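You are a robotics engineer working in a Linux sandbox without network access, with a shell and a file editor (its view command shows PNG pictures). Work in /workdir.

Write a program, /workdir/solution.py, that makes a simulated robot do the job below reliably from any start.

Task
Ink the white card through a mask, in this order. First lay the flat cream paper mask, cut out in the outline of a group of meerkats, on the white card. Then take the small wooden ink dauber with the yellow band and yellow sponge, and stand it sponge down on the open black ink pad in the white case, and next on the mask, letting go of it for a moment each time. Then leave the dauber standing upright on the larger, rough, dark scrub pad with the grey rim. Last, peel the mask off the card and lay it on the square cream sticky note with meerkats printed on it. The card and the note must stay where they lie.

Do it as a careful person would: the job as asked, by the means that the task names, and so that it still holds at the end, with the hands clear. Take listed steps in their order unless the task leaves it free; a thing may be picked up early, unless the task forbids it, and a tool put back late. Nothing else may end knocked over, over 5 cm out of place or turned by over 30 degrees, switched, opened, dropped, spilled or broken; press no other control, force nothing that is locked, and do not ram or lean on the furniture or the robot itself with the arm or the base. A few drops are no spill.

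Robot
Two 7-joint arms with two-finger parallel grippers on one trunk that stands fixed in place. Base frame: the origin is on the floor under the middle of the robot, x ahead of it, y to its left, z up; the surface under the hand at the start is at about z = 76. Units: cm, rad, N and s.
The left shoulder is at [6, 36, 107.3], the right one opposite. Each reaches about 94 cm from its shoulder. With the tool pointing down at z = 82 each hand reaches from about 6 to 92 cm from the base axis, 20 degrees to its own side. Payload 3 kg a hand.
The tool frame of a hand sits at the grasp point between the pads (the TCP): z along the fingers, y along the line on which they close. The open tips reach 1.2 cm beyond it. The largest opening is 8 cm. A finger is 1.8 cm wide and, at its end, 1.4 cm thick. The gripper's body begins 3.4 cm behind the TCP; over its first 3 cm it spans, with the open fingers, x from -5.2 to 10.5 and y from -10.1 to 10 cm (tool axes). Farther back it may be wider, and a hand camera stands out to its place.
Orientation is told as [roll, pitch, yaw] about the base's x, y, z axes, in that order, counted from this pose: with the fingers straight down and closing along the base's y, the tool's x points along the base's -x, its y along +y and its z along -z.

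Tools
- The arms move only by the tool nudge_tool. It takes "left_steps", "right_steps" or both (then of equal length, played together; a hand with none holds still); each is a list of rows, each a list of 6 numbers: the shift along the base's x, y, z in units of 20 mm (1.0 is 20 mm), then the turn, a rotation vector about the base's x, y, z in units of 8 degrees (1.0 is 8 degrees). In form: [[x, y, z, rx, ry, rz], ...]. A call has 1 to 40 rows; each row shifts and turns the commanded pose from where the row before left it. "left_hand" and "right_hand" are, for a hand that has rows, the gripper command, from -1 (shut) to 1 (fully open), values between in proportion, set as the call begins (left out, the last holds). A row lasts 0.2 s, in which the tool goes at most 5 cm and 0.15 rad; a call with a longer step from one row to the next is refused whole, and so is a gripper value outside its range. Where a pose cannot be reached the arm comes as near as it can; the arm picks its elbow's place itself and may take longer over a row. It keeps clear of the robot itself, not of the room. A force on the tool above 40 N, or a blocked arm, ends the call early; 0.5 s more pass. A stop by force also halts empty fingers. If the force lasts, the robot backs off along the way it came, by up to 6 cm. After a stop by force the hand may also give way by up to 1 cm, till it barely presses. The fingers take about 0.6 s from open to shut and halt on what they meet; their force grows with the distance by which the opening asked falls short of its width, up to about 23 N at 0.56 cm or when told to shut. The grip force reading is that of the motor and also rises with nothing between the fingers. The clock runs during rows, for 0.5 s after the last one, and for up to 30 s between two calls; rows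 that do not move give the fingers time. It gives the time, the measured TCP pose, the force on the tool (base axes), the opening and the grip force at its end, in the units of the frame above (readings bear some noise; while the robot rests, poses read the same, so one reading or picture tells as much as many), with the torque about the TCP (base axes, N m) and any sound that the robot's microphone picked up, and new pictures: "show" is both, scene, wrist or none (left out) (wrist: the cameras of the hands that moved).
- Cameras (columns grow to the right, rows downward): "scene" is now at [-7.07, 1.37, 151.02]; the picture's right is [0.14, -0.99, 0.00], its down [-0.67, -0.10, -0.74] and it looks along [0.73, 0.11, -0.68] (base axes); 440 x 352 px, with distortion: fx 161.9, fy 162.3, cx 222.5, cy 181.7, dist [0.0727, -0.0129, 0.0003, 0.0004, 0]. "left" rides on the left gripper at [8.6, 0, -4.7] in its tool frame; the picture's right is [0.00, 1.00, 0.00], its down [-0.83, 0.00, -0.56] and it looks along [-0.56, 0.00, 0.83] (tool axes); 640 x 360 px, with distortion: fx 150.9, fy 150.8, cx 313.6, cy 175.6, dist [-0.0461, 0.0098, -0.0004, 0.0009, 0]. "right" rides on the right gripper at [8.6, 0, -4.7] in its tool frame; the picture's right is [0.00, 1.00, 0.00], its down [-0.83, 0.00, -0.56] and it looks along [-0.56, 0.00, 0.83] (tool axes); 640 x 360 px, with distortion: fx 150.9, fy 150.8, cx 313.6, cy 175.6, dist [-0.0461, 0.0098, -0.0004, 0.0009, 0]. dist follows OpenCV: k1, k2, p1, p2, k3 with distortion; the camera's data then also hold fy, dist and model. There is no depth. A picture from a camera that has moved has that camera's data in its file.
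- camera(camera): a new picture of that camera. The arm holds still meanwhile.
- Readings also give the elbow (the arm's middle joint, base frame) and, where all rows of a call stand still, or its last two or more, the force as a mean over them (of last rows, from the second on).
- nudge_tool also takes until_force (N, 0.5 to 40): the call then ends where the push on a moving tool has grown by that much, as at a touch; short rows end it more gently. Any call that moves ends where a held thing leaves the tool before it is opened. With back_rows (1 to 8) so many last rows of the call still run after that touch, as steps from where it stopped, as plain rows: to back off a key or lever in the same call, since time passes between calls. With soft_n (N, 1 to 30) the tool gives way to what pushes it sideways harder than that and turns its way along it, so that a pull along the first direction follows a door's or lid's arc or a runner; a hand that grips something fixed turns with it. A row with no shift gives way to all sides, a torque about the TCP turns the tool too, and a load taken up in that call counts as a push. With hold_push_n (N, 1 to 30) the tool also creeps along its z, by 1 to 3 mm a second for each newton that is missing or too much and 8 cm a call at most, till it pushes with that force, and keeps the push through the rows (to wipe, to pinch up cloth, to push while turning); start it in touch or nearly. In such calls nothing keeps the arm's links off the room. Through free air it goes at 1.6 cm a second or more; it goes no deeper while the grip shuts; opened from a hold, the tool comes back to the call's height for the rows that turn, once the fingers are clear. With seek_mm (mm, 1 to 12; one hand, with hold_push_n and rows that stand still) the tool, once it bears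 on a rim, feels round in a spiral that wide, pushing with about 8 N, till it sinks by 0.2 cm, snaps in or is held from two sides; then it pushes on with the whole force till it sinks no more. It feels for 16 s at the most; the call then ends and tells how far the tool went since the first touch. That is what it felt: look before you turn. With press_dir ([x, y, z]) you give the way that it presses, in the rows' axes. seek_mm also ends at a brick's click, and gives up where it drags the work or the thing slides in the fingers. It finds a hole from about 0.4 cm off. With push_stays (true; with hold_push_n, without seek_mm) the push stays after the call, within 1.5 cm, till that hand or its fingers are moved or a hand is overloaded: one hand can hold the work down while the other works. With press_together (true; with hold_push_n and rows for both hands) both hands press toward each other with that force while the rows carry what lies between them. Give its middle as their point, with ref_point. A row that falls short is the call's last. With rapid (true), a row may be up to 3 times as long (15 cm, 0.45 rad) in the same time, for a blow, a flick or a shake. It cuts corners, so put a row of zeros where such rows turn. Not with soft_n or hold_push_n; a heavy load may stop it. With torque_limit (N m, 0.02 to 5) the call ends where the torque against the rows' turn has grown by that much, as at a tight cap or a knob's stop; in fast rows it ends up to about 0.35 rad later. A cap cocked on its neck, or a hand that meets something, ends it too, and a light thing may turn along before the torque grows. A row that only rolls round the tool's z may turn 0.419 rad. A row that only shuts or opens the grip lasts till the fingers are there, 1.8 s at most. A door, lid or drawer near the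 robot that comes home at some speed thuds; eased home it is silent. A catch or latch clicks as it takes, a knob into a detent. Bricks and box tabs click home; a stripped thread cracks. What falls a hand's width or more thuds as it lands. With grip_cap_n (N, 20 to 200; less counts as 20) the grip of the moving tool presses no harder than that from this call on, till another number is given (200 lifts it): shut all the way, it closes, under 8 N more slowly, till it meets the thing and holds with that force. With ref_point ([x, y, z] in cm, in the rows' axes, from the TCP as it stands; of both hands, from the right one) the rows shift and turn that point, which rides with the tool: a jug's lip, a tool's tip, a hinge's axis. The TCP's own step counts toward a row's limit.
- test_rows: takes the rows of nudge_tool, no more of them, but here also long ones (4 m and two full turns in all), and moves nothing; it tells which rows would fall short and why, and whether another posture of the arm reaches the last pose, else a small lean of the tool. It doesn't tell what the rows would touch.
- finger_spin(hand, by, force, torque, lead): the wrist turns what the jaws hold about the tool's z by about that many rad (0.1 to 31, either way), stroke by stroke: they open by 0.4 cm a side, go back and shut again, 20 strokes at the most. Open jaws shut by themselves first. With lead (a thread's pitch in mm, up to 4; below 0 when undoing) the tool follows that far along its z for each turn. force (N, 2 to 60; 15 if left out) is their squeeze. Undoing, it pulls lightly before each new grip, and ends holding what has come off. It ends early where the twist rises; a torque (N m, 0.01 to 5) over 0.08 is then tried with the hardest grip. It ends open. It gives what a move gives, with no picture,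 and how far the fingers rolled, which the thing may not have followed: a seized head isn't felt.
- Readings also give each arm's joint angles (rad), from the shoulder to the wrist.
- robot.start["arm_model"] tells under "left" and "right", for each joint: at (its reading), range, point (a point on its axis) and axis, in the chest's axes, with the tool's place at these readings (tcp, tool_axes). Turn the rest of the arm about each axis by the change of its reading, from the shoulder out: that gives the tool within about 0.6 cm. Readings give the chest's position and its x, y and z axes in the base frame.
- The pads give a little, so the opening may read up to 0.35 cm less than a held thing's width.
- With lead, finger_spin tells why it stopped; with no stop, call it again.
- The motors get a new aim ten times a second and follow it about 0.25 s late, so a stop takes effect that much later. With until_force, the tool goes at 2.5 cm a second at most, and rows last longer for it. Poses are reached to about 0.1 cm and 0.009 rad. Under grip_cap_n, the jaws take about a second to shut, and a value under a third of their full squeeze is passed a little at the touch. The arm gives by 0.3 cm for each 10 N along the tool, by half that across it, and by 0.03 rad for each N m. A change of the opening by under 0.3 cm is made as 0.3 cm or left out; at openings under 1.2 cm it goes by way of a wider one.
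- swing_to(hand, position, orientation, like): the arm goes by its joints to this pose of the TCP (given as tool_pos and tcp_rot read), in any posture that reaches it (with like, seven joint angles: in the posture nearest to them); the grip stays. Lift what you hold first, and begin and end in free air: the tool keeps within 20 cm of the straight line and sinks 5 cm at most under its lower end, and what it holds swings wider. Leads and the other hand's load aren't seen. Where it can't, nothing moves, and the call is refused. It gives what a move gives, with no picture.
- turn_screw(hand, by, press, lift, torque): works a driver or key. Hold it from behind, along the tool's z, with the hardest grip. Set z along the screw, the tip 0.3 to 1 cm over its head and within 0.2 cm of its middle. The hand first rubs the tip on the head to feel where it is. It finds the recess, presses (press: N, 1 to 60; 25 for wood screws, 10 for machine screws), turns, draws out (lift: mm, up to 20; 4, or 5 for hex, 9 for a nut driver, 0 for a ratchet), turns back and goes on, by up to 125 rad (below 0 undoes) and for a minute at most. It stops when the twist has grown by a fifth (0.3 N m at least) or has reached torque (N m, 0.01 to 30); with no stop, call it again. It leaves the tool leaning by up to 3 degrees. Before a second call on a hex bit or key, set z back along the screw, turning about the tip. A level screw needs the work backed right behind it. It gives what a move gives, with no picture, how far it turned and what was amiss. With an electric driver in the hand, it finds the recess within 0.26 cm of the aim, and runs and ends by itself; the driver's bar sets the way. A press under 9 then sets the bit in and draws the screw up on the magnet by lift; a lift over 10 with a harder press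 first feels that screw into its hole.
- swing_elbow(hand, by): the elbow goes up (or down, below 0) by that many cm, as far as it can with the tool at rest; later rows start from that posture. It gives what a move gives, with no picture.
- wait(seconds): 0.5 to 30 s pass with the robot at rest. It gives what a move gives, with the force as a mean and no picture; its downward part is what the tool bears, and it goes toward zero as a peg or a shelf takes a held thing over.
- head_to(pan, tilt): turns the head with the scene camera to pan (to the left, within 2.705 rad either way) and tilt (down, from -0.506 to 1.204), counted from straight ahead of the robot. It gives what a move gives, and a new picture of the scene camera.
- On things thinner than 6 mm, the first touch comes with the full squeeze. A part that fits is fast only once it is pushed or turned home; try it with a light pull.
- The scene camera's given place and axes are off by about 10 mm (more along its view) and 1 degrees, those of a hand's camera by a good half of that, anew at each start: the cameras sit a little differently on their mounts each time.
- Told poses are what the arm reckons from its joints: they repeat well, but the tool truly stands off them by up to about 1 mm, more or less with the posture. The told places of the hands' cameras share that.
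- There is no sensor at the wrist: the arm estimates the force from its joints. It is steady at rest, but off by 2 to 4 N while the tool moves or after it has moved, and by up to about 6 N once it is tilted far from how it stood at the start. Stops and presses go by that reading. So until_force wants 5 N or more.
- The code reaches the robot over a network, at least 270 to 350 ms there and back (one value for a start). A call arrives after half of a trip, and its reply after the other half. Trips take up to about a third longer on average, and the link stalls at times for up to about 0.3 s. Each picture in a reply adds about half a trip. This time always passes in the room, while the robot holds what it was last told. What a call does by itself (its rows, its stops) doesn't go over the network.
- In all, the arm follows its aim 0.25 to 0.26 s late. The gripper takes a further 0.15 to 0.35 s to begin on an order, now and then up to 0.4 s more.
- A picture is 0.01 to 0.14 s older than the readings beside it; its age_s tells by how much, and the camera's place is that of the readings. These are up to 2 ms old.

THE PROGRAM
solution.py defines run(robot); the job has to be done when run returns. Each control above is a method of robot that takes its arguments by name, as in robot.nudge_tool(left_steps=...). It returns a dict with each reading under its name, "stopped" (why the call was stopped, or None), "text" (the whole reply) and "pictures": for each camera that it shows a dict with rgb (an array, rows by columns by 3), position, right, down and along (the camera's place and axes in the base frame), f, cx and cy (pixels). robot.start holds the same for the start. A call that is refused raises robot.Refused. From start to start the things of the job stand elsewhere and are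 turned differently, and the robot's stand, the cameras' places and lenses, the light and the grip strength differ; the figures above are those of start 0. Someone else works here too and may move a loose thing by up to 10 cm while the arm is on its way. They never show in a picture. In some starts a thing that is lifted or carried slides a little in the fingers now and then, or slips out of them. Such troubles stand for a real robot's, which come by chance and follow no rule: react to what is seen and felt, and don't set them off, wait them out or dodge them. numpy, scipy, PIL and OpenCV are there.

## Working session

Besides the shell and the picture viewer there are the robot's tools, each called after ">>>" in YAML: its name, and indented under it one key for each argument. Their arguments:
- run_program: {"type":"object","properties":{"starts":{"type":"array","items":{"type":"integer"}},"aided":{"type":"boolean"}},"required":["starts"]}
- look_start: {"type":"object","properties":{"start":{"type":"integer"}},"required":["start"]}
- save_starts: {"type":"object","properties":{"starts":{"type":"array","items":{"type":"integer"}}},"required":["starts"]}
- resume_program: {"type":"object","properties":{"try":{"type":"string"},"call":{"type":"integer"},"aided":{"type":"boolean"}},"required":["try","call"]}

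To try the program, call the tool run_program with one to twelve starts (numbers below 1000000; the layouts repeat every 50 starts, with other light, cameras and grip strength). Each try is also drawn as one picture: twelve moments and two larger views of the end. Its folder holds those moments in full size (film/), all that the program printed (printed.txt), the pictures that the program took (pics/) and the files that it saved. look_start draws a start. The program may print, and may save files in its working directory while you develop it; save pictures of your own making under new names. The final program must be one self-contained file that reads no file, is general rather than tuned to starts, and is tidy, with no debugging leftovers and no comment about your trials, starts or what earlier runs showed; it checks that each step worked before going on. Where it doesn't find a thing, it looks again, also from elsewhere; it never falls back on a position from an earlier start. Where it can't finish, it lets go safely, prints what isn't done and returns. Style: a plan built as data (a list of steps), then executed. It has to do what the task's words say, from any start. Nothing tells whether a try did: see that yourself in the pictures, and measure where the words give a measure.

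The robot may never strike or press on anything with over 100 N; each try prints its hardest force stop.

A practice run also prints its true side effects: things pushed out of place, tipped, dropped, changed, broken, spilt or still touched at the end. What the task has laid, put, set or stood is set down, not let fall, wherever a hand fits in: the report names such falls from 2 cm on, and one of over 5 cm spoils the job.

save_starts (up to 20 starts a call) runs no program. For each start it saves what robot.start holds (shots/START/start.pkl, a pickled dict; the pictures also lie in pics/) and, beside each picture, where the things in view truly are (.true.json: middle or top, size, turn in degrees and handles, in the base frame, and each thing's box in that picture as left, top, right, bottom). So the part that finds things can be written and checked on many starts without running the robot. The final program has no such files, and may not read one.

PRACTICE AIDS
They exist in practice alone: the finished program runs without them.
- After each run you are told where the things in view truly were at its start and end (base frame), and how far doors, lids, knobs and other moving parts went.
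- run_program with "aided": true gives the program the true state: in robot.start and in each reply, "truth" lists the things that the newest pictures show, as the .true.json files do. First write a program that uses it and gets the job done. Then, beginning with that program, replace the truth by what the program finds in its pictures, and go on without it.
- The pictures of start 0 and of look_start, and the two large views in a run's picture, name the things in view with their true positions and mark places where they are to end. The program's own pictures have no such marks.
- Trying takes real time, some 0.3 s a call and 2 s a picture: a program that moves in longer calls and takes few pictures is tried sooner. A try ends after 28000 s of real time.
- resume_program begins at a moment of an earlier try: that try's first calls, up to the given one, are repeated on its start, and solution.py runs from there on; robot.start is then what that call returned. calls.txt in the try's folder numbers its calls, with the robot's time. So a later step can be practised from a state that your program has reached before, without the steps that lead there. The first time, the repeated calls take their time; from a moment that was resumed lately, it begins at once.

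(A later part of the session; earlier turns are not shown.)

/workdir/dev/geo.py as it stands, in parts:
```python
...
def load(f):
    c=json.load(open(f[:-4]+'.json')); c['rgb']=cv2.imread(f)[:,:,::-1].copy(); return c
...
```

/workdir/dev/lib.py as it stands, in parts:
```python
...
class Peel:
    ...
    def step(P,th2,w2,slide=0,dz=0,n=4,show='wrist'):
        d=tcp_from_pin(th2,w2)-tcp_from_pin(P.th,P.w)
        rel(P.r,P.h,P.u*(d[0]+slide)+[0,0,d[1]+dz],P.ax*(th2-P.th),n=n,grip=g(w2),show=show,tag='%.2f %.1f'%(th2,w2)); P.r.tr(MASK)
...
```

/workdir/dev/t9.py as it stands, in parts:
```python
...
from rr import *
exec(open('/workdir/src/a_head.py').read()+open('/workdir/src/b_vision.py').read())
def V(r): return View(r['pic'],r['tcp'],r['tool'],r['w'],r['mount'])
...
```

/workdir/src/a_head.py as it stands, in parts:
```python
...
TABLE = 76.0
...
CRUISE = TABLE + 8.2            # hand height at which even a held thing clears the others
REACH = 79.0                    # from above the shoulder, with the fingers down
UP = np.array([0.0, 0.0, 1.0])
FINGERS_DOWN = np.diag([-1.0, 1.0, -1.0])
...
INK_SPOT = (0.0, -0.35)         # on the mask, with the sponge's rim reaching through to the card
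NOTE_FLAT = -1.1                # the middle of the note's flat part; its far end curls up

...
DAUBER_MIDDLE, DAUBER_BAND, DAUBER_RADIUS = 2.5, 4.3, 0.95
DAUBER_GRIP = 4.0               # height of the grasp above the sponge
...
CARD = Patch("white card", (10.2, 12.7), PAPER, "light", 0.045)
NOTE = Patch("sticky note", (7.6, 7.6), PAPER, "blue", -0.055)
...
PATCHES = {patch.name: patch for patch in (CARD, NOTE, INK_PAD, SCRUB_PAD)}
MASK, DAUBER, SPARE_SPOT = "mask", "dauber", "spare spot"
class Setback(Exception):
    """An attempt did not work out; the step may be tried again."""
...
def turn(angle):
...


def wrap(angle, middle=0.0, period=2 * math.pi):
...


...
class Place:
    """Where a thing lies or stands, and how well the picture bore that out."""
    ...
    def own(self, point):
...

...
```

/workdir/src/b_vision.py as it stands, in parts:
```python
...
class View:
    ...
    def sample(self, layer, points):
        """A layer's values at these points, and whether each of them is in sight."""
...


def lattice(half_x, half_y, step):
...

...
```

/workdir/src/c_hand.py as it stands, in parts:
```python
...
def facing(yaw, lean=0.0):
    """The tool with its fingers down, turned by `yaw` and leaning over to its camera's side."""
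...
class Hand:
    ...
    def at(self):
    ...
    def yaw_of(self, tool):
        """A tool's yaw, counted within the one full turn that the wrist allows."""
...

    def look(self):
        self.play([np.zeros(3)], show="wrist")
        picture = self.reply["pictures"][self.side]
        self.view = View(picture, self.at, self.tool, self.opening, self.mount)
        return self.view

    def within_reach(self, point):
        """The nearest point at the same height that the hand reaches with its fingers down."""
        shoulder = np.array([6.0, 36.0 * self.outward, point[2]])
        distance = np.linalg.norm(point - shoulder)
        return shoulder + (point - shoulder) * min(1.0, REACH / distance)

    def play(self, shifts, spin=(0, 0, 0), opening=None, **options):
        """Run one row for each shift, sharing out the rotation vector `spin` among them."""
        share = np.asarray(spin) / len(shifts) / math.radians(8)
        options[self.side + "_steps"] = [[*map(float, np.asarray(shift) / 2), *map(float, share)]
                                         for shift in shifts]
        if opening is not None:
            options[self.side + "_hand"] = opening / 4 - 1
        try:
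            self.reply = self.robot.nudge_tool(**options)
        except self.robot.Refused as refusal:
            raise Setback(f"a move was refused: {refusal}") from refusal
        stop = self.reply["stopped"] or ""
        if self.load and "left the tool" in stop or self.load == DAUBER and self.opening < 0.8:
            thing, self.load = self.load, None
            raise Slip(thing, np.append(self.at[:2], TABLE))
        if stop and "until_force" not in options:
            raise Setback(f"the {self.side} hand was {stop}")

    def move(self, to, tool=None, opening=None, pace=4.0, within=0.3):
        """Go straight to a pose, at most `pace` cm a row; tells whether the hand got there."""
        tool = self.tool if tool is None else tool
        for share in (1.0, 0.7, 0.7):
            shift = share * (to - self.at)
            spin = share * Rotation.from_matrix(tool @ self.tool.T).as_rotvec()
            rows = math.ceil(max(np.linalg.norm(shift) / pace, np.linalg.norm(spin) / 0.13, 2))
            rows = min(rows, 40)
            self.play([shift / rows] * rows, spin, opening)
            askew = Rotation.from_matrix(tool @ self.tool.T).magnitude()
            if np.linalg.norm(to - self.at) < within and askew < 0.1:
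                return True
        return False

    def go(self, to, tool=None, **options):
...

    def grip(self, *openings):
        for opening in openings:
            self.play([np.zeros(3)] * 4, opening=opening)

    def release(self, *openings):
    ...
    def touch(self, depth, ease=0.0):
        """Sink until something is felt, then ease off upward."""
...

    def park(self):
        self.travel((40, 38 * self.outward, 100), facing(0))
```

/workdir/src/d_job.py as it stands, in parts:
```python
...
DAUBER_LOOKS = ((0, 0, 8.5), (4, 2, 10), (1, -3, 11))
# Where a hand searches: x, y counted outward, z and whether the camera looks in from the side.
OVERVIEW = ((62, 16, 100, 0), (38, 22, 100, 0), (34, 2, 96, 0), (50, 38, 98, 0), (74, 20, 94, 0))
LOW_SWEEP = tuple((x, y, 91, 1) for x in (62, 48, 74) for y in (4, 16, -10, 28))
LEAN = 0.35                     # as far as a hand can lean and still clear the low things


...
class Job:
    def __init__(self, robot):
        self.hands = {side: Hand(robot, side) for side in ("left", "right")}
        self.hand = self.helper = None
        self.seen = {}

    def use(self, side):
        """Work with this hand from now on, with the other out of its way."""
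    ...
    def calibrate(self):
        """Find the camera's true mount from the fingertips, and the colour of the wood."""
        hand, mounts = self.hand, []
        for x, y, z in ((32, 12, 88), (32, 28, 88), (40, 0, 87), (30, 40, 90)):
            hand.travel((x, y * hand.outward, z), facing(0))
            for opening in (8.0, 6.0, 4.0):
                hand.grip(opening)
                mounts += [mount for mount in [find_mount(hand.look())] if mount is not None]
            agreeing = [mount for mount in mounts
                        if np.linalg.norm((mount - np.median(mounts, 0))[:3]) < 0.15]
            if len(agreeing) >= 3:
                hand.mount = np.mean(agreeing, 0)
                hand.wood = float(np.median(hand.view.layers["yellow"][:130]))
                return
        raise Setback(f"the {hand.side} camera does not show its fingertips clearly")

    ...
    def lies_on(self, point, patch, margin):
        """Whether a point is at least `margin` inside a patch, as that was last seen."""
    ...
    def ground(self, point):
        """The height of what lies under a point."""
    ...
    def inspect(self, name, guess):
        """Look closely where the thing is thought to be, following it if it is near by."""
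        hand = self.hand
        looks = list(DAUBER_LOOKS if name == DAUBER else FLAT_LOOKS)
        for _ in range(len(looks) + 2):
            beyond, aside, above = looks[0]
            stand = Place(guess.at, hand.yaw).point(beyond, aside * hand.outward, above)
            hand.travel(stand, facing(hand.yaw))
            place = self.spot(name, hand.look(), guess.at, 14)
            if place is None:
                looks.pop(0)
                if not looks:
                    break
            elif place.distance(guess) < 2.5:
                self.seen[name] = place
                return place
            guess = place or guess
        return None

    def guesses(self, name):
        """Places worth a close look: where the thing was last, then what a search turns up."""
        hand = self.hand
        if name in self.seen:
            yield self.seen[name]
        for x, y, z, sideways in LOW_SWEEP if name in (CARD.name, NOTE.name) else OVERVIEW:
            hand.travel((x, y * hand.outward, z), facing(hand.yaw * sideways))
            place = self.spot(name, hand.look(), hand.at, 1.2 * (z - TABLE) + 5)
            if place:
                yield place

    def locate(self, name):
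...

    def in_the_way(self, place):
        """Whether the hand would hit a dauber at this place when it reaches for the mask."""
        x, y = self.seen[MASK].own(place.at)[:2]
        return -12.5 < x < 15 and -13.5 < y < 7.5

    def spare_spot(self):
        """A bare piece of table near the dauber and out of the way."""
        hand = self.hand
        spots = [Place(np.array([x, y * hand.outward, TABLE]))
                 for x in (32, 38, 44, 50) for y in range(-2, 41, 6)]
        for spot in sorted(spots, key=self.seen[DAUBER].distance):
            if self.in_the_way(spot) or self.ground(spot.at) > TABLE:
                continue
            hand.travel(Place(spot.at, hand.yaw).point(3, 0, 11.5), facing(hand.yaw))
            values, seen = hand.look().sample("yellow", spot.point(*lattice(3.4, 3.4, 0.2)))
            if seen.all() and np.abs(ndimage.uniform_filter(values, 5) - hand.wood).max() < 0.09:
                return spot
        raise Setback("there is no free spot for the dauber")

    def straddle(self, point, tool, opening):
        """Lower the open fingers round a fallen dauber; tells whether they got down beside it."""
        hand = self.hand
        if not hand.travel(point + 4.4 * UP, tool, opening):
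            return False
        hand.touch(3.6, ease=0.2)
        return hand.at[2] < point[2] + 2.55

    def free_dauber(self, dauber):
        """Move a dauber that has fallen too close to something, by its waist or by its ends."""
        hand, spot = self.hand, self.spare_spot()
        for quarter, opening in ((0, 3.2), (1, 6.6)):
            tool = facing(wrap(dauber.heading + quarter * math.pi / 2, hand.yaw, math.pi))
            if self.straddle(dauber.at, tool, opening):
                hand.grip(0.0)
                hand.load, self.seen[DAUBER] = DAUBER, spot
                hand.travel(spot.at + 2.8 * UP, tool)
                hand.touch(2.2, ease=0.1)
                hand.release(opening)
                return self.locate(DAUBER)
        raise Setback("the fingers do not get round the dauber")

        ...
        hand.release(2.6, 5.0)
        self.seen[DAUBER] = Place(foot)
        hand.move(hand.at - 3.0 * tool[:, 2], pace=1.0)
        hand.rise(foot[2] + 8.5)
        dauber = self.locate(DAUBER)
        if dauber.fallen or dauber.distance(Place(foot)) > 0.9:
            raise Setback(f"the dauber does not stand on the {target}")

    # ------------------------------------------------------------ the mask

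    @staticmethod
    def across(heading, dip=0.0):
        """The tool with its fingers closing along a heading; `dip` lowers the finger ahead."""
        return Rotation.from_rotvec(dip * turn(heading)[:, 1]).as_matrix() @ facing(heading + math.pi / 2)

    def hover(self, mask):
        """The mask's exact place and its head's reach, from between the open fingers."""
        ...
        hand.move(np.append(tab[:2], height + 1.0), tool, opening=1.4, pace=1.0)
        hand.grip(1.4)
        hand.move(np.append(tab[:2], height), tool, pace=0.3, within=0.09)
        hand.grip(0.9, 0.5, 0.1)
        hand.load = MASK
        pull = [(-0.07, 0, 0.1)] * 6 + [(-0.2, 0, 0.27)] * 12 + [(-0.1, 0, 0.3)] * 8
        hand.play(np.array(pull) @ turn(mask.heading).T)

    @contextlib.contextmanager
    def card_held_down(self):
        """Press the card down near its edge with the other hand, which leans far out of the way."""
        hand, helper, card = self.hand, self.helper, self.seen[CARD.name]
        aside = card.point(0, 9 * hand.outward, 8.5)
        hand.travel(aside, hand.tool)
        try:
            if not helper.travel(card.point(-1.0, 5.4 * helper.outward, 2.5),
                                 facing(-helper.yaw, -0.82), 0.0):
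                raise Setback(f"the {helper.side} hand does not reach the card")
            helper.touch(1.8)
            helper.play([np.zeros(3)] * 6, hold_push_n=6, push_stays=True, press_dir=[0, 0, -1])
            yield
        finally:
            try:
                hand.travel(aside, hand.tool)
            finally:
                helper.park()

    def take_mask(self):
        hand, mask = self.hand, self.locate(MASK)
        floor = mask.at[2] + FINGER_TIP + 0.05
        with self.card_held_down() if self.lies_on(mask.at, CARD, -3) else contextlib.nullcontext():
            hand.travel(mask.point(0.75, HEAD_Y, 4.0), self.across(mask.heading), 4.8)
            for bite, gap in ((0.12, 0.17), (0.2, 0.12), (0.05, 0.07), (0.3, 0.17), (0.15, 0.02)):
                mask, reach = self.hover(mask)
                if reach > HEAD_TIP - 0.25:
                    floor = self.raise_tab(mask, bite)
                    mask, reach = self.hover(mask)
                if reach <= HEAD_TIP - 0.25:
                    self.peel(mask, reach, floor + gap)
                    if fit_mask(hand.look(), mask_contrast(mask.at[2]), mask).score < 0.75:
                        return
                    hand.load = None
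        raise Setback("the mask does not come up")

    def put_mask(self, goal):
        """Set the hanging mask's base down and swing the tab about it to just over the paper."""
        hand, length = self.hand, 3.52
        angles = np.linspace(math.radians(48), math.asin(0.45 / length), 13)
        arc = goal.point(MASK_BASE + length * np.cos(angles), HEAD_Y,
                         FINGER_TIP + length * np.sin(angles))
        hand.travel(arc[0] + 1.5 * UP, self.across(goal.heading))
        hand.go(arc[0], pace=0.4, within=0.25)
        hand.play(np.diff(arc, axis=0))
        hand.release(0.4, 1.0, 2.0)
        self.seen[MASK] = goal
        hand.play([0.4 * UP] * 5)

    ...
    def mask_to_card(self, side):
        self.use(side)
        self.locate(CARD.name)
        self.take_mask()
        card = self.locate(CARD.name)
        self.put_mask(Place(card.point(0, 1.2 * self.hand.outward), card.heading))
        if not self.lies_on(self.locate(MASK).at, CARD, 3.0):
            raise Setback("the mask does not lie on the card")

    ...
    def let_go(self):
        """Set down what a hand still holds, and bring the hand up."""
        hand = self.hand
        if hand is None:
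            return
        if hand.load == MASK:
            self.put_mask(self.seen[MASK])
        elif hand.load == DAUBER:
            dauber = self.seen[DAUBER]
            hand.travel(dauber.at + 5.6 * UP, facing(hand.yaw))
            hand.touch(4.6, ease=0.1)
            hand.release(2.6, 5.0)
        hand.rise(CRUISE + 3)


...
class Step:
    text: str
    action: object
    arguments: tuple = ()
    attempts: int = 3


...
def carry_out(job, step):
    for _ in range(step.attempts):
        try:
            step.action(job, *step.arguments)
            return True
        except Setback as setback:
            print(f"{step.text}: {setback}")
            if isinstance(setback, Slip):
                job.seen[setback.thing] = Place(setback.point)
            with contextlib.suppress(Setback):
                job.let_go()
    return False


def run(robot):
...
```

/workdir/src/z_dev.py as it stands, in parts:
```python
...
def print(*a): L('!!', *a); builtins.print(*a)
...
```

>>> run_program:
  starts: [3]
  aided: true

```text
start 3: the program ran to its end; ended at 286 s after 129 calls; force stops 0; side effects: none; picture: runs/040_start3/film.png
truly, at the start (base frame, cm): flat meerkat mask middle [41.4, 0.0, 76.0], its own corners [[40.0, 3.4, 76.0], [40.0, -3.4, 76.0], [43.9, -1.2, 76.0], [44.1, -0.1, 76.0]], 100% lying open; white stamped card middle [55.9, 5.6, 76.3], its own corners [[50.8, 11.9, 76.3], [50.8, -0.8, 76.3], [61.0, -0.8, 76.3], [61.0, 11.9, 76.3]], 100% lying open; yellow ink dauber middle [34.3, -23.3, 78.5], turned 70.0 degrees; black ink pad middle [69.3, -16.2, 77.7], turned -84.0 degrees; stamp scrub pad middle [30.8, 41.6, 76.7], turned -180.0 degrees; stamped sticky note middle [53.8, -9.3, 76.5], its own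 corners [[50.0, -5.5, 76.3], [50.0, -13.1, 76.3], [57.6, -13.0, 76.8], [57.5, -5.4, 76.8]], 100% lying open; ink pad lid middle [69.3, -16.2, 76.7], turned -84.0 degrees; grid paper pad middle [61.7, -2.1, 76.1], turned -90.0 degrees; meerkat stamp middle [69.1, 9.4, 78.3], turned -87.0 degrees; large acrylic block middle [69.8, 8.9, 77.1], turned -86.0 degrees; cream card middle [51.5, -46.0, 76.0], its own corners [[47.5, -41.0, 76.0], [48.1, -51.4, 76.0], [55.5, -51.0, 76.0], [54.9, -40.6, 76.0]], 100% lying open; lid of the red ink pad middle [64.7, -45.0, 77.7], turned to -0.0 degrees (shut 0.0, open 170.0); red ink pad middle [65.0, -45.0, 76.7], turned -90.0 degrees; blue cap middle [71.0, 43.0, 77.6], turned -90.0 degrees; blue ink cube middle [71.0, 43.0, 76.8], turned -90.0 degrees; small acrylic block middle [87.0, 20.0, 76.8], turned -95.0 degrees
truly, at the end (base frame, cm): flat meerkat mask middle [41.4, 0.0, 76.0], its own corners [[40.0, 3.4, 76.0], [40.0, -3.4, 76.0], [43.9, -1.2, 76.0], [44.1, -0.1, 76.0]], 100% lying open; white stamped card middle [55.9, 5.6, 76.3], its own corners [[50.8, 11.9, 76.3], [50.8, -0.8, 76.3], [61.0, -0.8, 76.3], [61.0, 11.9, 76.3]], 100% lying open; yellow ink dauber middle [34.3, -23.3, 78.5], turned 70.0 degrees; black ink pad middle [69.3, -16.2, 77.7], turned -84.0 degrees; stamp scrub pad middle [29.2, 48.0, 76.7], turned -180.0 degrees; stamped sticky note middle [53.8, -9.3, 76.5], its own corners [[50.0, -5.5, 76.3], [50.0, -13.1, 76.3], [57.6, -13.0, 76.8], [57.5, -5.4, 76.8]], 100% lying open; cream card middle [51.5, -46.0, 76.0], its own corners [[47.5, -41.0, 76.0], [48.1, -51.4, 76.0], [55.5, -51.0, 76.0], [54.9, -40.6, 76.0]], 100% lying open; lid of the red ink pad middle [64.7, -45.0, 77.7], turned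 to -0.0 degrees (shut 0.0, open 170.0); blue card middle [51.0, -60.0, 76.0], its own corners [[47.7, -54.5, 76.0], [46.9, -65.0, 76.0], [54.3, -65.5, 76.0], [55.1, -55.0, 76.0]], 100% lying open; disc magnet middle [51.3, 63.6, 77.4], turned -90.0 degrees; red ink pad middle [65.0, -45.0, 76.7], turned -90.0 degrees; disc magnet middle [54.0, 63.6, 77.4], turned -90.0 degrees; lid of the blue ink pad middle [64.7, -60.0, 77.7], turned to -0.0 degrees (shut 0.0, open 170.0); red cap middle [69.0, 50.0, 77.6], turned -90.0 degrees; blue cap middle [71.0, 43.0, 77.6], turned -90.0 degrees; red ink cube middle [69.0, 50.0, 76.8], turned -90.0 degrees
truly, parts that move: lid of the red ink pad turns from 0 (shut) to 170 (open) degrees: -0 at the start, -0 to -0 on the way, -0 at the end; lid of the blue ink pad turns from 0 (shut) to 170 (open) degrees: -0 at the start, -0 to -0 on the way, -0 at the end
-1.6 29 -50:ok 0.1/0.01 -25:ok 0.1/0.01 0:ok 0.1/0.01 25:ok 0.1/0.00 [-1.5 -0.1  1.2  3.   0.4  0.1 -2.3]
-1.6 26 -50:ok 0.1/0.00 -25:ok 0.1/0.01 0:ok 0.1/0.01 25:ok 0.1/0.01 [-1.6 -0.8  1.7  3.   1.5  0.8 -3. ]
-1.6 23 -50:NO 4.0/0.00 -25:NO 3.8/0.00 0:NO 4.4/0.01 25:NO 7.5/0.01 [-1.2 -1.3  1.6  3.   1.6  1.3 -2.6]
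-1.6 20 -50:NO 6.9/0.00 -25:NO 6.4/0.01 0:NO 7.6/0.01 25:NO 11.7/0.00 [-1.  -1.3  1.6  3.   1.6  1.2 -2.5]
0.0 29 -50:ok 0.1/0.00 -25:ok 0.0/0.01 0:ok 0.0/0.00 25:ok 0.1/0.01 [-1.6 -1.3  1.7  2.9  1.7  1.2 -1.4]
0.0 26 -50:ok 0.1/0.00 -25:ok 0.1/0.00 0:ok 0.1/0.01 25:ok 0.1/0.00 [-1.5 -1.2  1.7  3.   1.7  1.2 -1.4]
0.0 23 -50:NO 4.0/0.11 -25:NO 3.8/0.10 0:NO 4.4/0.11 25:NO 7.5/0.20 [-1.2 -1.2  1.6  3.   1.6  1.2 -1.3]
0.0 20 -50:NO 6.8/0.22 -25:NO 6.4/0.22 0:NO 7.5/0.23 25:NO 11.5/0.33 [-1.  -1.3  1.6  3.   1.6  1.3 -1.2]
```

```bash
cd /workdir; python3 - <<'E'
import pickle
for r in ('030_start5','037_start0','037_start33'):
    rec=pickle.load(open(f'runs/{r}/rec.pkl','rb'))
    last=None
    for x in rec:
        t=x['truth']['mask']
        if t:
            k=(t['centre'],t['top_z'],t.get('lies_open'))
            if k!=last: print(r,x['n'],k)
            last=k
E
```

```text
030_start5 4 ([46.4, -5.0, 76.0], 76.0, 1.0)
030_start5 32 ([46.4, -5.0, 76.0], 76.3, 1.0)
030_start5 41 ([44.0, -5.1, 80.2], 81.9, 0.93)
030_start5 44 ([59.8, 3.9, 84.9], 86.7, 0.95)
030_start5 55 ([61.1, 0.4, 76.4], 76.7, 1.0)
030_start5 99 ([61.1, 0.5, 76.4], 76.7, 1.0)
030_start5 159 ([58.3, 0.6, 80.8], 82.4, 1.0)
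030_start5 162 ([57.5, -10.9, 85.3], 86.8, 1.0)
030_start5 173 ([58.1, -14.4, 76.4], 77.1, 1.0)
037_start0 4 ([51.4, -10.0, 76.0], 76.0, 1.0)
037_start0 32 ([51.4, -10.0, 76.0], 76.3, 1.0)
037_start0 40 ([48.9, -10.1, 80.7], 82.5, 0.98)
037_start0 43 ([64.6, -0.9, 84.9], 86.7, 0.98)
037_start0 54 ([66.0, -5.7, 76.4], 76.9, 1.0)
037_start0 96 ([65.9, -5.7, 76.4], 76.9, 1.0)
037_start0 147 ([66.2, -5.3, 76.4], 76.9, 1.0)
037_start0 157 ([63.6, -6.5, 79.8], 81.8, 0.88)
037_start0 172 ([66.5, -5.5, 76.4], 77.1, 1.0)
037_start0 183 ([66.8, -5.0, 76.4], 77.1, 1.0)
037_start0 194 ([64.0, -6.4, 79.8], 81.6, 0.95)
037_start0 209 ([67.2, -5.5, 76.4], 77.0, 1.0)
037_start0 220 ([68.4, -5.0, 77.2], 77.7, 1.0)
037_start33 4 ([46.4, -15.0, 76.0], 76.0, 1.0)
037_start33 55 ([46.4, -15.0, 76.0], 76.4, 1.0)
037_start33 63 ([43.9, -15.1, 80.6], 82.6, 0.97)
037_start33 66 ([59.8, -6.1, 84.8], 86.8, 0.94)
037_start33 77 ([61.0, -10.8, 76.4], 77.0, 1.0)
037_start33 232 ([61.2, -10.4, 76.4], 77.0, 1.0)
037_start33 241 ([58.7, -11.5, 79.7], 81.7, 0.87)
037_start33 256 ([61.6, -10.9, 76.4], 77.2, 1.0)
037_start33 267 ([61.7, -10.6, 76.4], 77.2, 1.0)
037_start33 276 ([59.2, -11.6, 79.8], 81.8, 0.88)
037_start33 291 ([62.1, -10.9, 76.4], 77.2, 1.0)
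037_start33 302 ([62.3, -10.6, 76.4], 77.2, 1.0)
037_start33 310 ([59.6, -11.7, 79.8], 81.6, 0.95)
```

View /workdir/runs/030_start5/film.png

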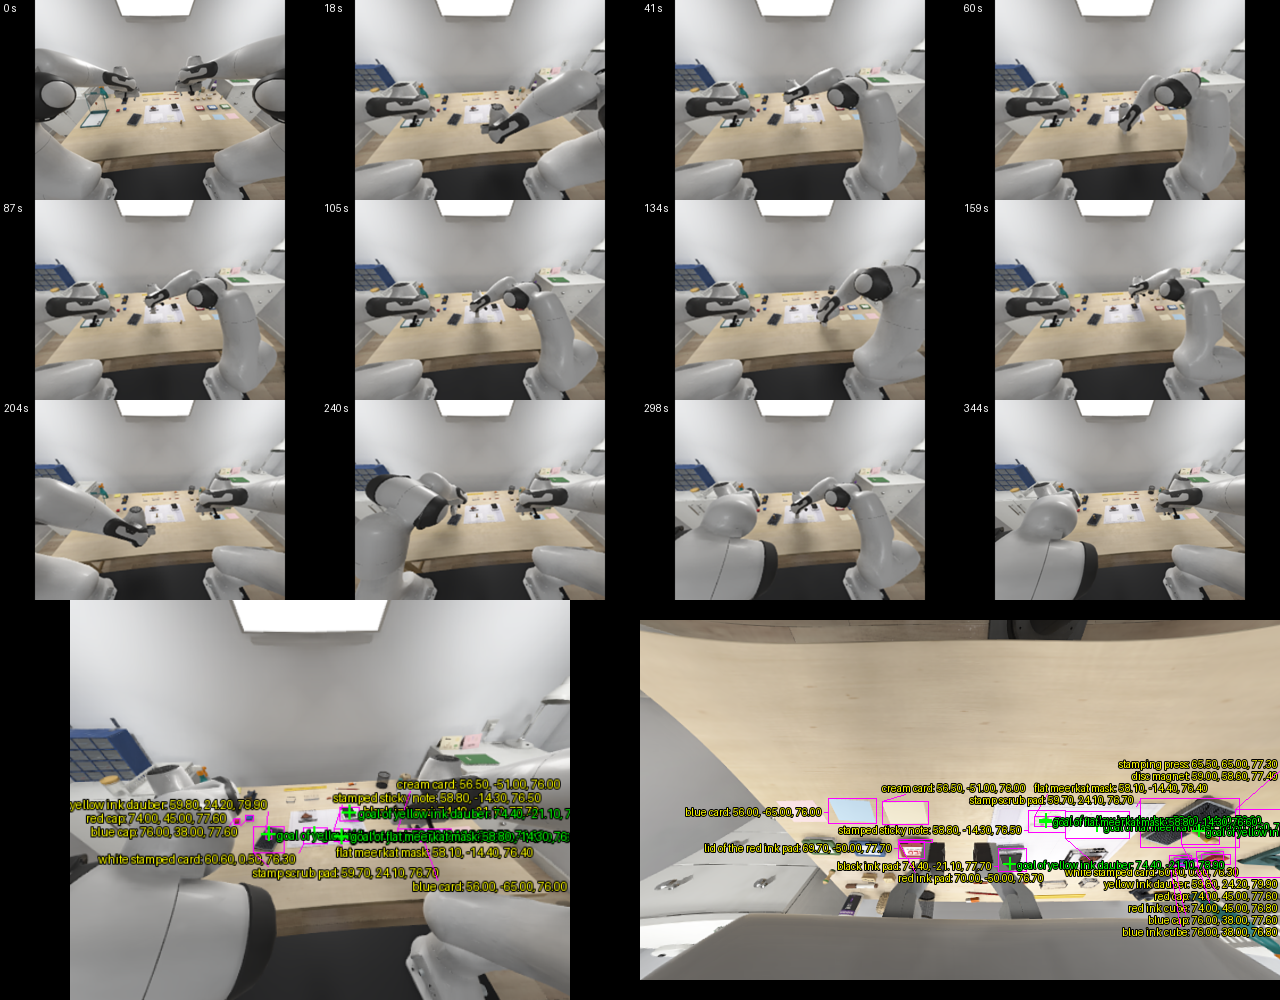

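```bash
cd /workdir; cp -r src src_v2; python3 - <<'E'
import re
def sub(path, old, new, count=1):
    s=open(path).read()
    assert s.count(old)>=1, (path, old)
    open(path,'w').write(s.replace(old,new,count))
A,C,D='src/a_head.py','src/c_hand.py','src/d_job.py'
sub(A,"""REACH = 79.0                    # from above the shoulder, with the fingers down
""","""# Distances from the shoulder's axis with the fingers down: the least, an easy one, the most.
CRAMPED, ROOMY, REACH = 29.0, 35.0, 79.0
""")
sub(A,"""NOTE_FLAT = -1.1 ""","""CARD_SPOT = (-0.7, -1.2)        # on the card, leaving the other hand room to hold its corner
CARD_CORNER = (5.0, 5.9)
NOTE_FLAT = -1.1 """)
s=open(C).read()
a=s.index("    def within_reach"); b=s.index("    def play(")
s=s[:a]+'''    def bearing(self, point):
        """A point's distance and direction from the shoulder's axis."""
        x, y = point[0] - 6.0, point[1] - 36.0 * self.outward
        return math.hypot(x, y), math.atan2(y, x)

    def within_reach(self, point, least=0.0):
        """The nearest point that is neither too far from the shoulder nor nearer than `least`."""
        distance, direction = self.bearing(point)
        return point + (np.clip(distance, least, REACH) - distance) * turn(direction)[:, 0]

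    def stance(self, point, lean=0.0):
        """The tool for work at a point; near the shoulder a lean puts the wrist beyond it."""
        distance, direction = self.bearing(point)
        return facing(direction if distance < ROOMY else -self.yaw, lean) if lean else facing(self.yaw)

'''+s[b:]
a=s.index("    def move("); b=s.index("    def grip(")
s=s[:a]+'''    def is_at(self, point, tool, within):
        askew = Rotation.from_matrix(tool @ self.tool.T).magnitude()
        return np.linalg.norm(point - self.at) < within and askew < 0.1

    def move(self, to, tool=None, opening=None, pace=4.0, within=0.3):
        """Go straight to a pose, at most `pace` cm a row; tells whether the hand got there."""
        tool = self.tool if tool is None else tool
        for share in (1.0, 0.7, 0.7):
            shift = share * (to - self.at)
            spin = share * Rotation.from_matrix(tool @ self.tool.T).as_rotvec()
            rows = math.ceil(max(np.linalg.norm(shift) / pace, np.linalg.norm(spin) / 0.13, 2))
            rows = min(rows, 40)
            self.play([shift / rows] * rows, spin, opening)
            if self.is_at(to, tool, within):
                return True
        return False

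    def rise(self, height):
        if self.at[2] < height - 0.3:
            self.move(np.append(self.at[:2], height), pace=1.5, within=1.0)

    def travel(self, to, tool, opening=None):
        """Go to a pose over the top of everything on the table, turning only where the arm has
        room for it; tells whether the hand got there."""
        self.rise(CRUISE)
        over = np.append(to[:2], max(to[2], CRUISE))
        start, end = self.within_reach(self.at, ROOMY), self.within_reach(over, ROOMY)
        first, last = self.yaw_of(self.tool), self.yaw_of(tool)
        shares = np.linspace(0, 1, math.ceil(abs(last - first) / 2.0) + 1)[1:-1]
        turning = [(start + share * (end - start), facing(first + share * (last - first)))
                   for share in shares]
        for point, pose in [(start, self.tool), *turning, (end, tool), (over, tool)]:
            if not self.is_at(point, pose, 1.0):
                self.move(point, pose, opening, 2.5 if self.load else 4.0, within=1.0)
        return self.is_at(over, tool, 1.0) and (
            to[2] >= CRUISE or self.move(to, tool, opening, pace=1.5))

    def arrive(self, to, tool, opening=None):
        if not self.travel(to, tool, opening):
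            raise Setback(f"the {self.side} hand does not reach {np.round(to, 1)}")

'''+s[b:]
s=s.replace('''    def look(self):
''','''    def look(self):
''').replace('''    def park(self):
        self.travel((40, 38 * self.outward, 100), facing(0))
''','''    def look_from(self, point, yaw):
        self.travel(self.within_reach(np.array(point, float), CRAMPED), facing(yaw))
        return self.look()

    def park(self):
        self.travel(np.array([42, 38 * self.outward, 100]), facing(0))
''')
open(C,'w').write(s)

s=open(D).read()
def rep(old,new):
    global s
    assert s.count(old)==1,(s.count(old),old)
    s=s.replace(old,new)
rep('''# Where a hand searches: x, y counted outward, z and whether the camera looks in from the side.
OVERVIEW = ((62, 16, 100, 0), (38, 22, 100, 0), (34, 2, 96, 0), (50, 38, 98, 0), (74, 20, 94, 0))
''','''# Where a hand searches: x, y counted outward, z and the camera's quarter turns inward.
OVERVIEW = ((62, 16, 100, 0), (38, 22, 100, 0), (34, 2, 96, 0), (36, 26, 94, 2), (50, 38, 98, 0),
            (74, 20, 94, 0), (60, -12, 96, 0), (36, 48, 94, 1))
''')
rep('''LEAN = 0.35                     # as far as a hand can lean and still clear the low things
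''','''LEAN = 0.35                     # toward the camera, as far as that still clears the low things
BACK_LEAN = -0.7                # the other way, for work that is close to the shoulder
''')
rep('''        self.hand = self.helper = None
''','''        self.hand = self.helper = self.grasp = None
''')
rep('''        for x, y, z in ((32, 12, 88), (32, 28, 88), (40, 0, 87), (30, 40, 90)):
            hand.travel((x, y * hand.outward, z), facing(0))
''','''        for x, y, z in ((32, 12, 88), (38, 28, 88), (40, 0, 87), (38, 42, 90)):
            hand.travel(np.array([x, y * hand.outward, z]), facing(0))
''')
rep('''            hand.travel(stand, facing(hand.yaw))
            place = self.spot(name, hand.look(), guess.at, 14)
''','''            place = self.spot(name, hand.look_from(stand, hand.yaw), guess.at, 14)
''')
rep('''        for x, y, z, sideways in LOW_SWEEP if name in (CARD.name, NOTE.name) else OVERVIEW:
            hand.travel((x, y * hand.outward, z), facing(hand.yaw * sideways))
            place = self.spot(name, hand.look(), hand.at, 1.2 * (z - TABLE) + 5)
''','''        for x, y, z, quarters in LOW_SWEEP if name in (CARD.name, NOTE.name) else OVERVIEW:
            view = hand.look_from((x, y * hand.outward, z), quarters * hand.yaw)
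            place = self.spot(name, view, hand.at, 1.2 * (z - TABLE) + 5)
''')
a=s.index("    def in_the_way"); b=s.index("    # ------------------------------------------------------------ the mask")
s=s[:a]+'''    def in_the_way(self, place):
        """Whether the hand would hit a dauber at this place when it handles the mask."""
        x, y = self.seen[MASK].own(place.at)[:2]
        return -12.5 < x < 15 and -13.5 < y < 11.5

    def spare_spot(self):
        """A bare piece of table near the dauber, within easy reach and out of the way."""
        hand = self.hand
        spots = [Place(np.array([x, y * hand.outward, TABLE]))
                 for x in (32, 38, 44, 50) for y in range(-14, 41, 6)]
        for spot in sorted(spots, key=self.seen[DAUBER].distance):
            if self.in_the_way(spot) or self.ground(spot.at) > TABLE or hand.bearing(spot.at)[0] < 38:
                continue
            view = hand.look_from(Place(spot.at, hand.yaw).point(3, 0, 11.5), hand.yaw)
            values, seen = view.sample("yellow", spot.point(*lattice(3.4, 3.4, 0.2)))
            if seen.all() and np.abs(ndimage.uniform_filter(values, 5) - hand.wood).max() < 0.09:
                return spot
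        raise Setback("there is no free spot for the dauber")

    def back_lean(self, *places):
        """The lean with which the hand can work at all these places."""
        return BACK_LEAN * any(self.hand.bearing(place.at)[0] < CRAMPED for place in places)

    def hold(self, lean, height):
        """Note how the dauber is held: by the hand's lean and height when it is to be put down."""
        self.hand.load, self.grasp = DAUBER, (lean, height)

    def set_down(self, foot, leeway=0.8):
        """Lower the dauber till it bears, `leeway` below its foot at the most, and draw back."""
        hand, (lean, height) = self.hand, self.grasp
        tool = hand.stance(foot, lean)
        hand.arrive(foot + (height + 1.6) * UP, tool)
        hand.touch(1.6 + leeway, ease=0.1)
        hand.release(hand.opening + 0.8, min(hand.opening + 3.2, 8.0))
        self.seen[DAUBER] = Place(foot)
        hand.move(hand.at - 3.0 * tool[:, 2], pace=1.0)
        hand.rise(foot[2] + 8.5)

    def straddle(self, point, tool, opening):
        """Lower the open fingers round a fallen dauber; tells whether they got down beside it."""
        hand = self.hand
        if not hand.travel(point + 4.4 * UP, tool, opening):
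            return False
        hand.touch(3.6, ease=0.2)
        return hand.at[2] < point[2] + 2.55

    def free_dauber(self):
        """Move a dauber that has fallen in an awkward place, by its waist or by its ends."""
        hand, spot = self.hand, self.spare_spot()
        for quarter, opening in ((0, 3.2), (1, 6.6)):
            dauber = self.locate(DAUBER)
            lean = self.back_lean(dauber)
            easy = hand.yaw_of(hand.stance(dauber.at, lean))
            tool = facing(wrap(dauber.heading + quarter * math.pi / 2, easy, math.pi), lean)
            if self.straddle(dauber.at, tool, opening):
                hand.grip(0.0)
                self.hold(lean, hand.at[2] - dauber.at[2])
                self.set_down(spot.at)
                return self.locate(DAUBER)
        raise Setback("the fingers do not get round the dauber")

    def take_fallen_dauber(self, dauber):
        """Grip the band from a lean; the sponge's end, should that be met instead, is thicker."""
        hand = self.hand
        for heading in (dauber.heading, dauber.heading + math.pi):
            band = Place(dauber.at, heading).point(DAUBER_BAND - DAUBER_MIDDLE + 0.25, 0)
            if not self.straddle(band, facing(heading + math.pi, LEAN), 3.6):
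                break
            hand.grip(2.6, 0.0)
            if 1.4 < hand.opening < 1.93:
                self.hold(LEAN - math.pi / 2, DAUBER_BAND + 0.3)
                return True
            hand.grip(3.6)
        return False

    def take_dauber(self, goal):
        """Grip the dauber in such a way that it can be stood at the goal."""
        hand, dauber = self.hand, self.locate(DAUBER)
        if dauber.fallen:
            if not (self.take_fallen_dauber(dauber) or self.take_fallen_dauber(self.free_dauber())):
                raise Setback("the fingers do not get hold of the fallen dauber")
            return
        lean = self.back_lean(dauber, goal)
        tool = hand.stance(dauber.at, lean)
        hand.arrive(dauber.at + 7.0 * UP, tool, 5.0)
        hand.grip(5.0)
        hand.move(dauber.at + DAUBER_GRIP * UP, tool, pace=0.75)
        hand.grip(2.6, 0.0)
        if not 1.0 < hand.opening < 2.4:
            hand.grip(5.0)
            raise Setback("the fingers missed the dauber")
        self.hold(lean, DAUBER_GRIP)

    def stand_dauber(self, side, target):
        """Stand the dauber on a thing, let go of it and see that it stands there."""
        self.use(side)
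        goal = self.spare_spot() if target == SPARE_SPOT else self.locate(target)
        foot = self.hand.within_reach(goal.point(*INK_SPOT) if target == MASK else goal.at)
        self.take_dauber(goal)
        self.set_down(foot)
        dauber = self.locate(DAUBER)
        if target in PATCHES:
            self.locate(target)
            placed = self.lies_on(dauber.at, PATCHES[target], 1.5)
        else:
            placed = dauber.distance(Place(foot)) < 0.9
        if dauber.fallen or not placed:
            raise Setback(f"the dauber does not stand on the {target}")

'''+s[b:]
a=s.index("    @contextlib.contextmanager"); b=s.index("    def take_mask")
s=s[:a]+'''    @contextlib.contextmanager
    def card_held_down(self):
        """Press the card's corner down with a finger of the other hand, which leans far back."""
        hand, helper, card = self.hand, self.helper, self.locate(CARD.name)
        aside = card.point(-3, 9 * hand.outward, 8.5)
        hand.travel(aside, hand.tool)
        try:
            near_finger_low = Rotation.from_euler("y", -0.04).as_matrix()
            helper.arrive(card.point(*CARD_CORNER, 2.5), near_finger_low @ facing(-helper.yaw, -0.83), 1.2)
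            helper.touch(1.8)
            helper.play([np.zeros(3)] * 6, hold_push_n=6, push_stays=True, press_dir=[0, 0, -1])
            yield
        finally:
            try:
                hand.move(aside, pace=2.0, within=1.0)
            finally:
                helper.park()

'''+s[b:]
rep('''        hand.travel(arc[0] + 1.5 * UP, self.across(goal.heading))
        hand.go(arc[0], pace=0.4, within=0.25)
''','''        hand.arrive(arc[0] + 1.5 * UP, self.across(goal.heading))
        hand.move(arc[0], pace=0.4, within=0.25)
''')
rep('''Place(card.point(0, 1.2 * self.hand.outward), card.heading)''','''Place(card.point(*CARD_SPOT), card.heading)''')
rep('''            dauber = self.seen[DAUBER]
            hand.travel(dauber.at + 5.6 * UP, facing(hand.yaw))
            hand.touch(4.6, ease=0.1)
            hand.release(2.6, 5.0)
''','''            self.set_down(self.seen[DAUBER].at, leeway=3.0)
''')
rep('''        try:
            step.action(job, *step.arguments)
''','''        try:
            job.let_go()
            step.action(job, *step.arguments)
''')
rep('''            with contextlib.suppress(Setback):
                job.let_go()
    return False
''','''    with contextlib.suppress(Setback):
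        job.let_go()
    return False
''')
rep("attempts: int = 3","attempts: int = 4")
open(D,'w').write(s)
E
python3 - <<'E'
import numpy as np
from scipy.spatial.transform import Rotation
print(Rotation.from_euler("y",-0.04).as_matrix()@[-1,0,0])
E
grep -n "\.go(" src/*.py; cd src; ./mk.sh z_dev.py
```

```text
[-0.99920011  0.         -0.03998933]
```

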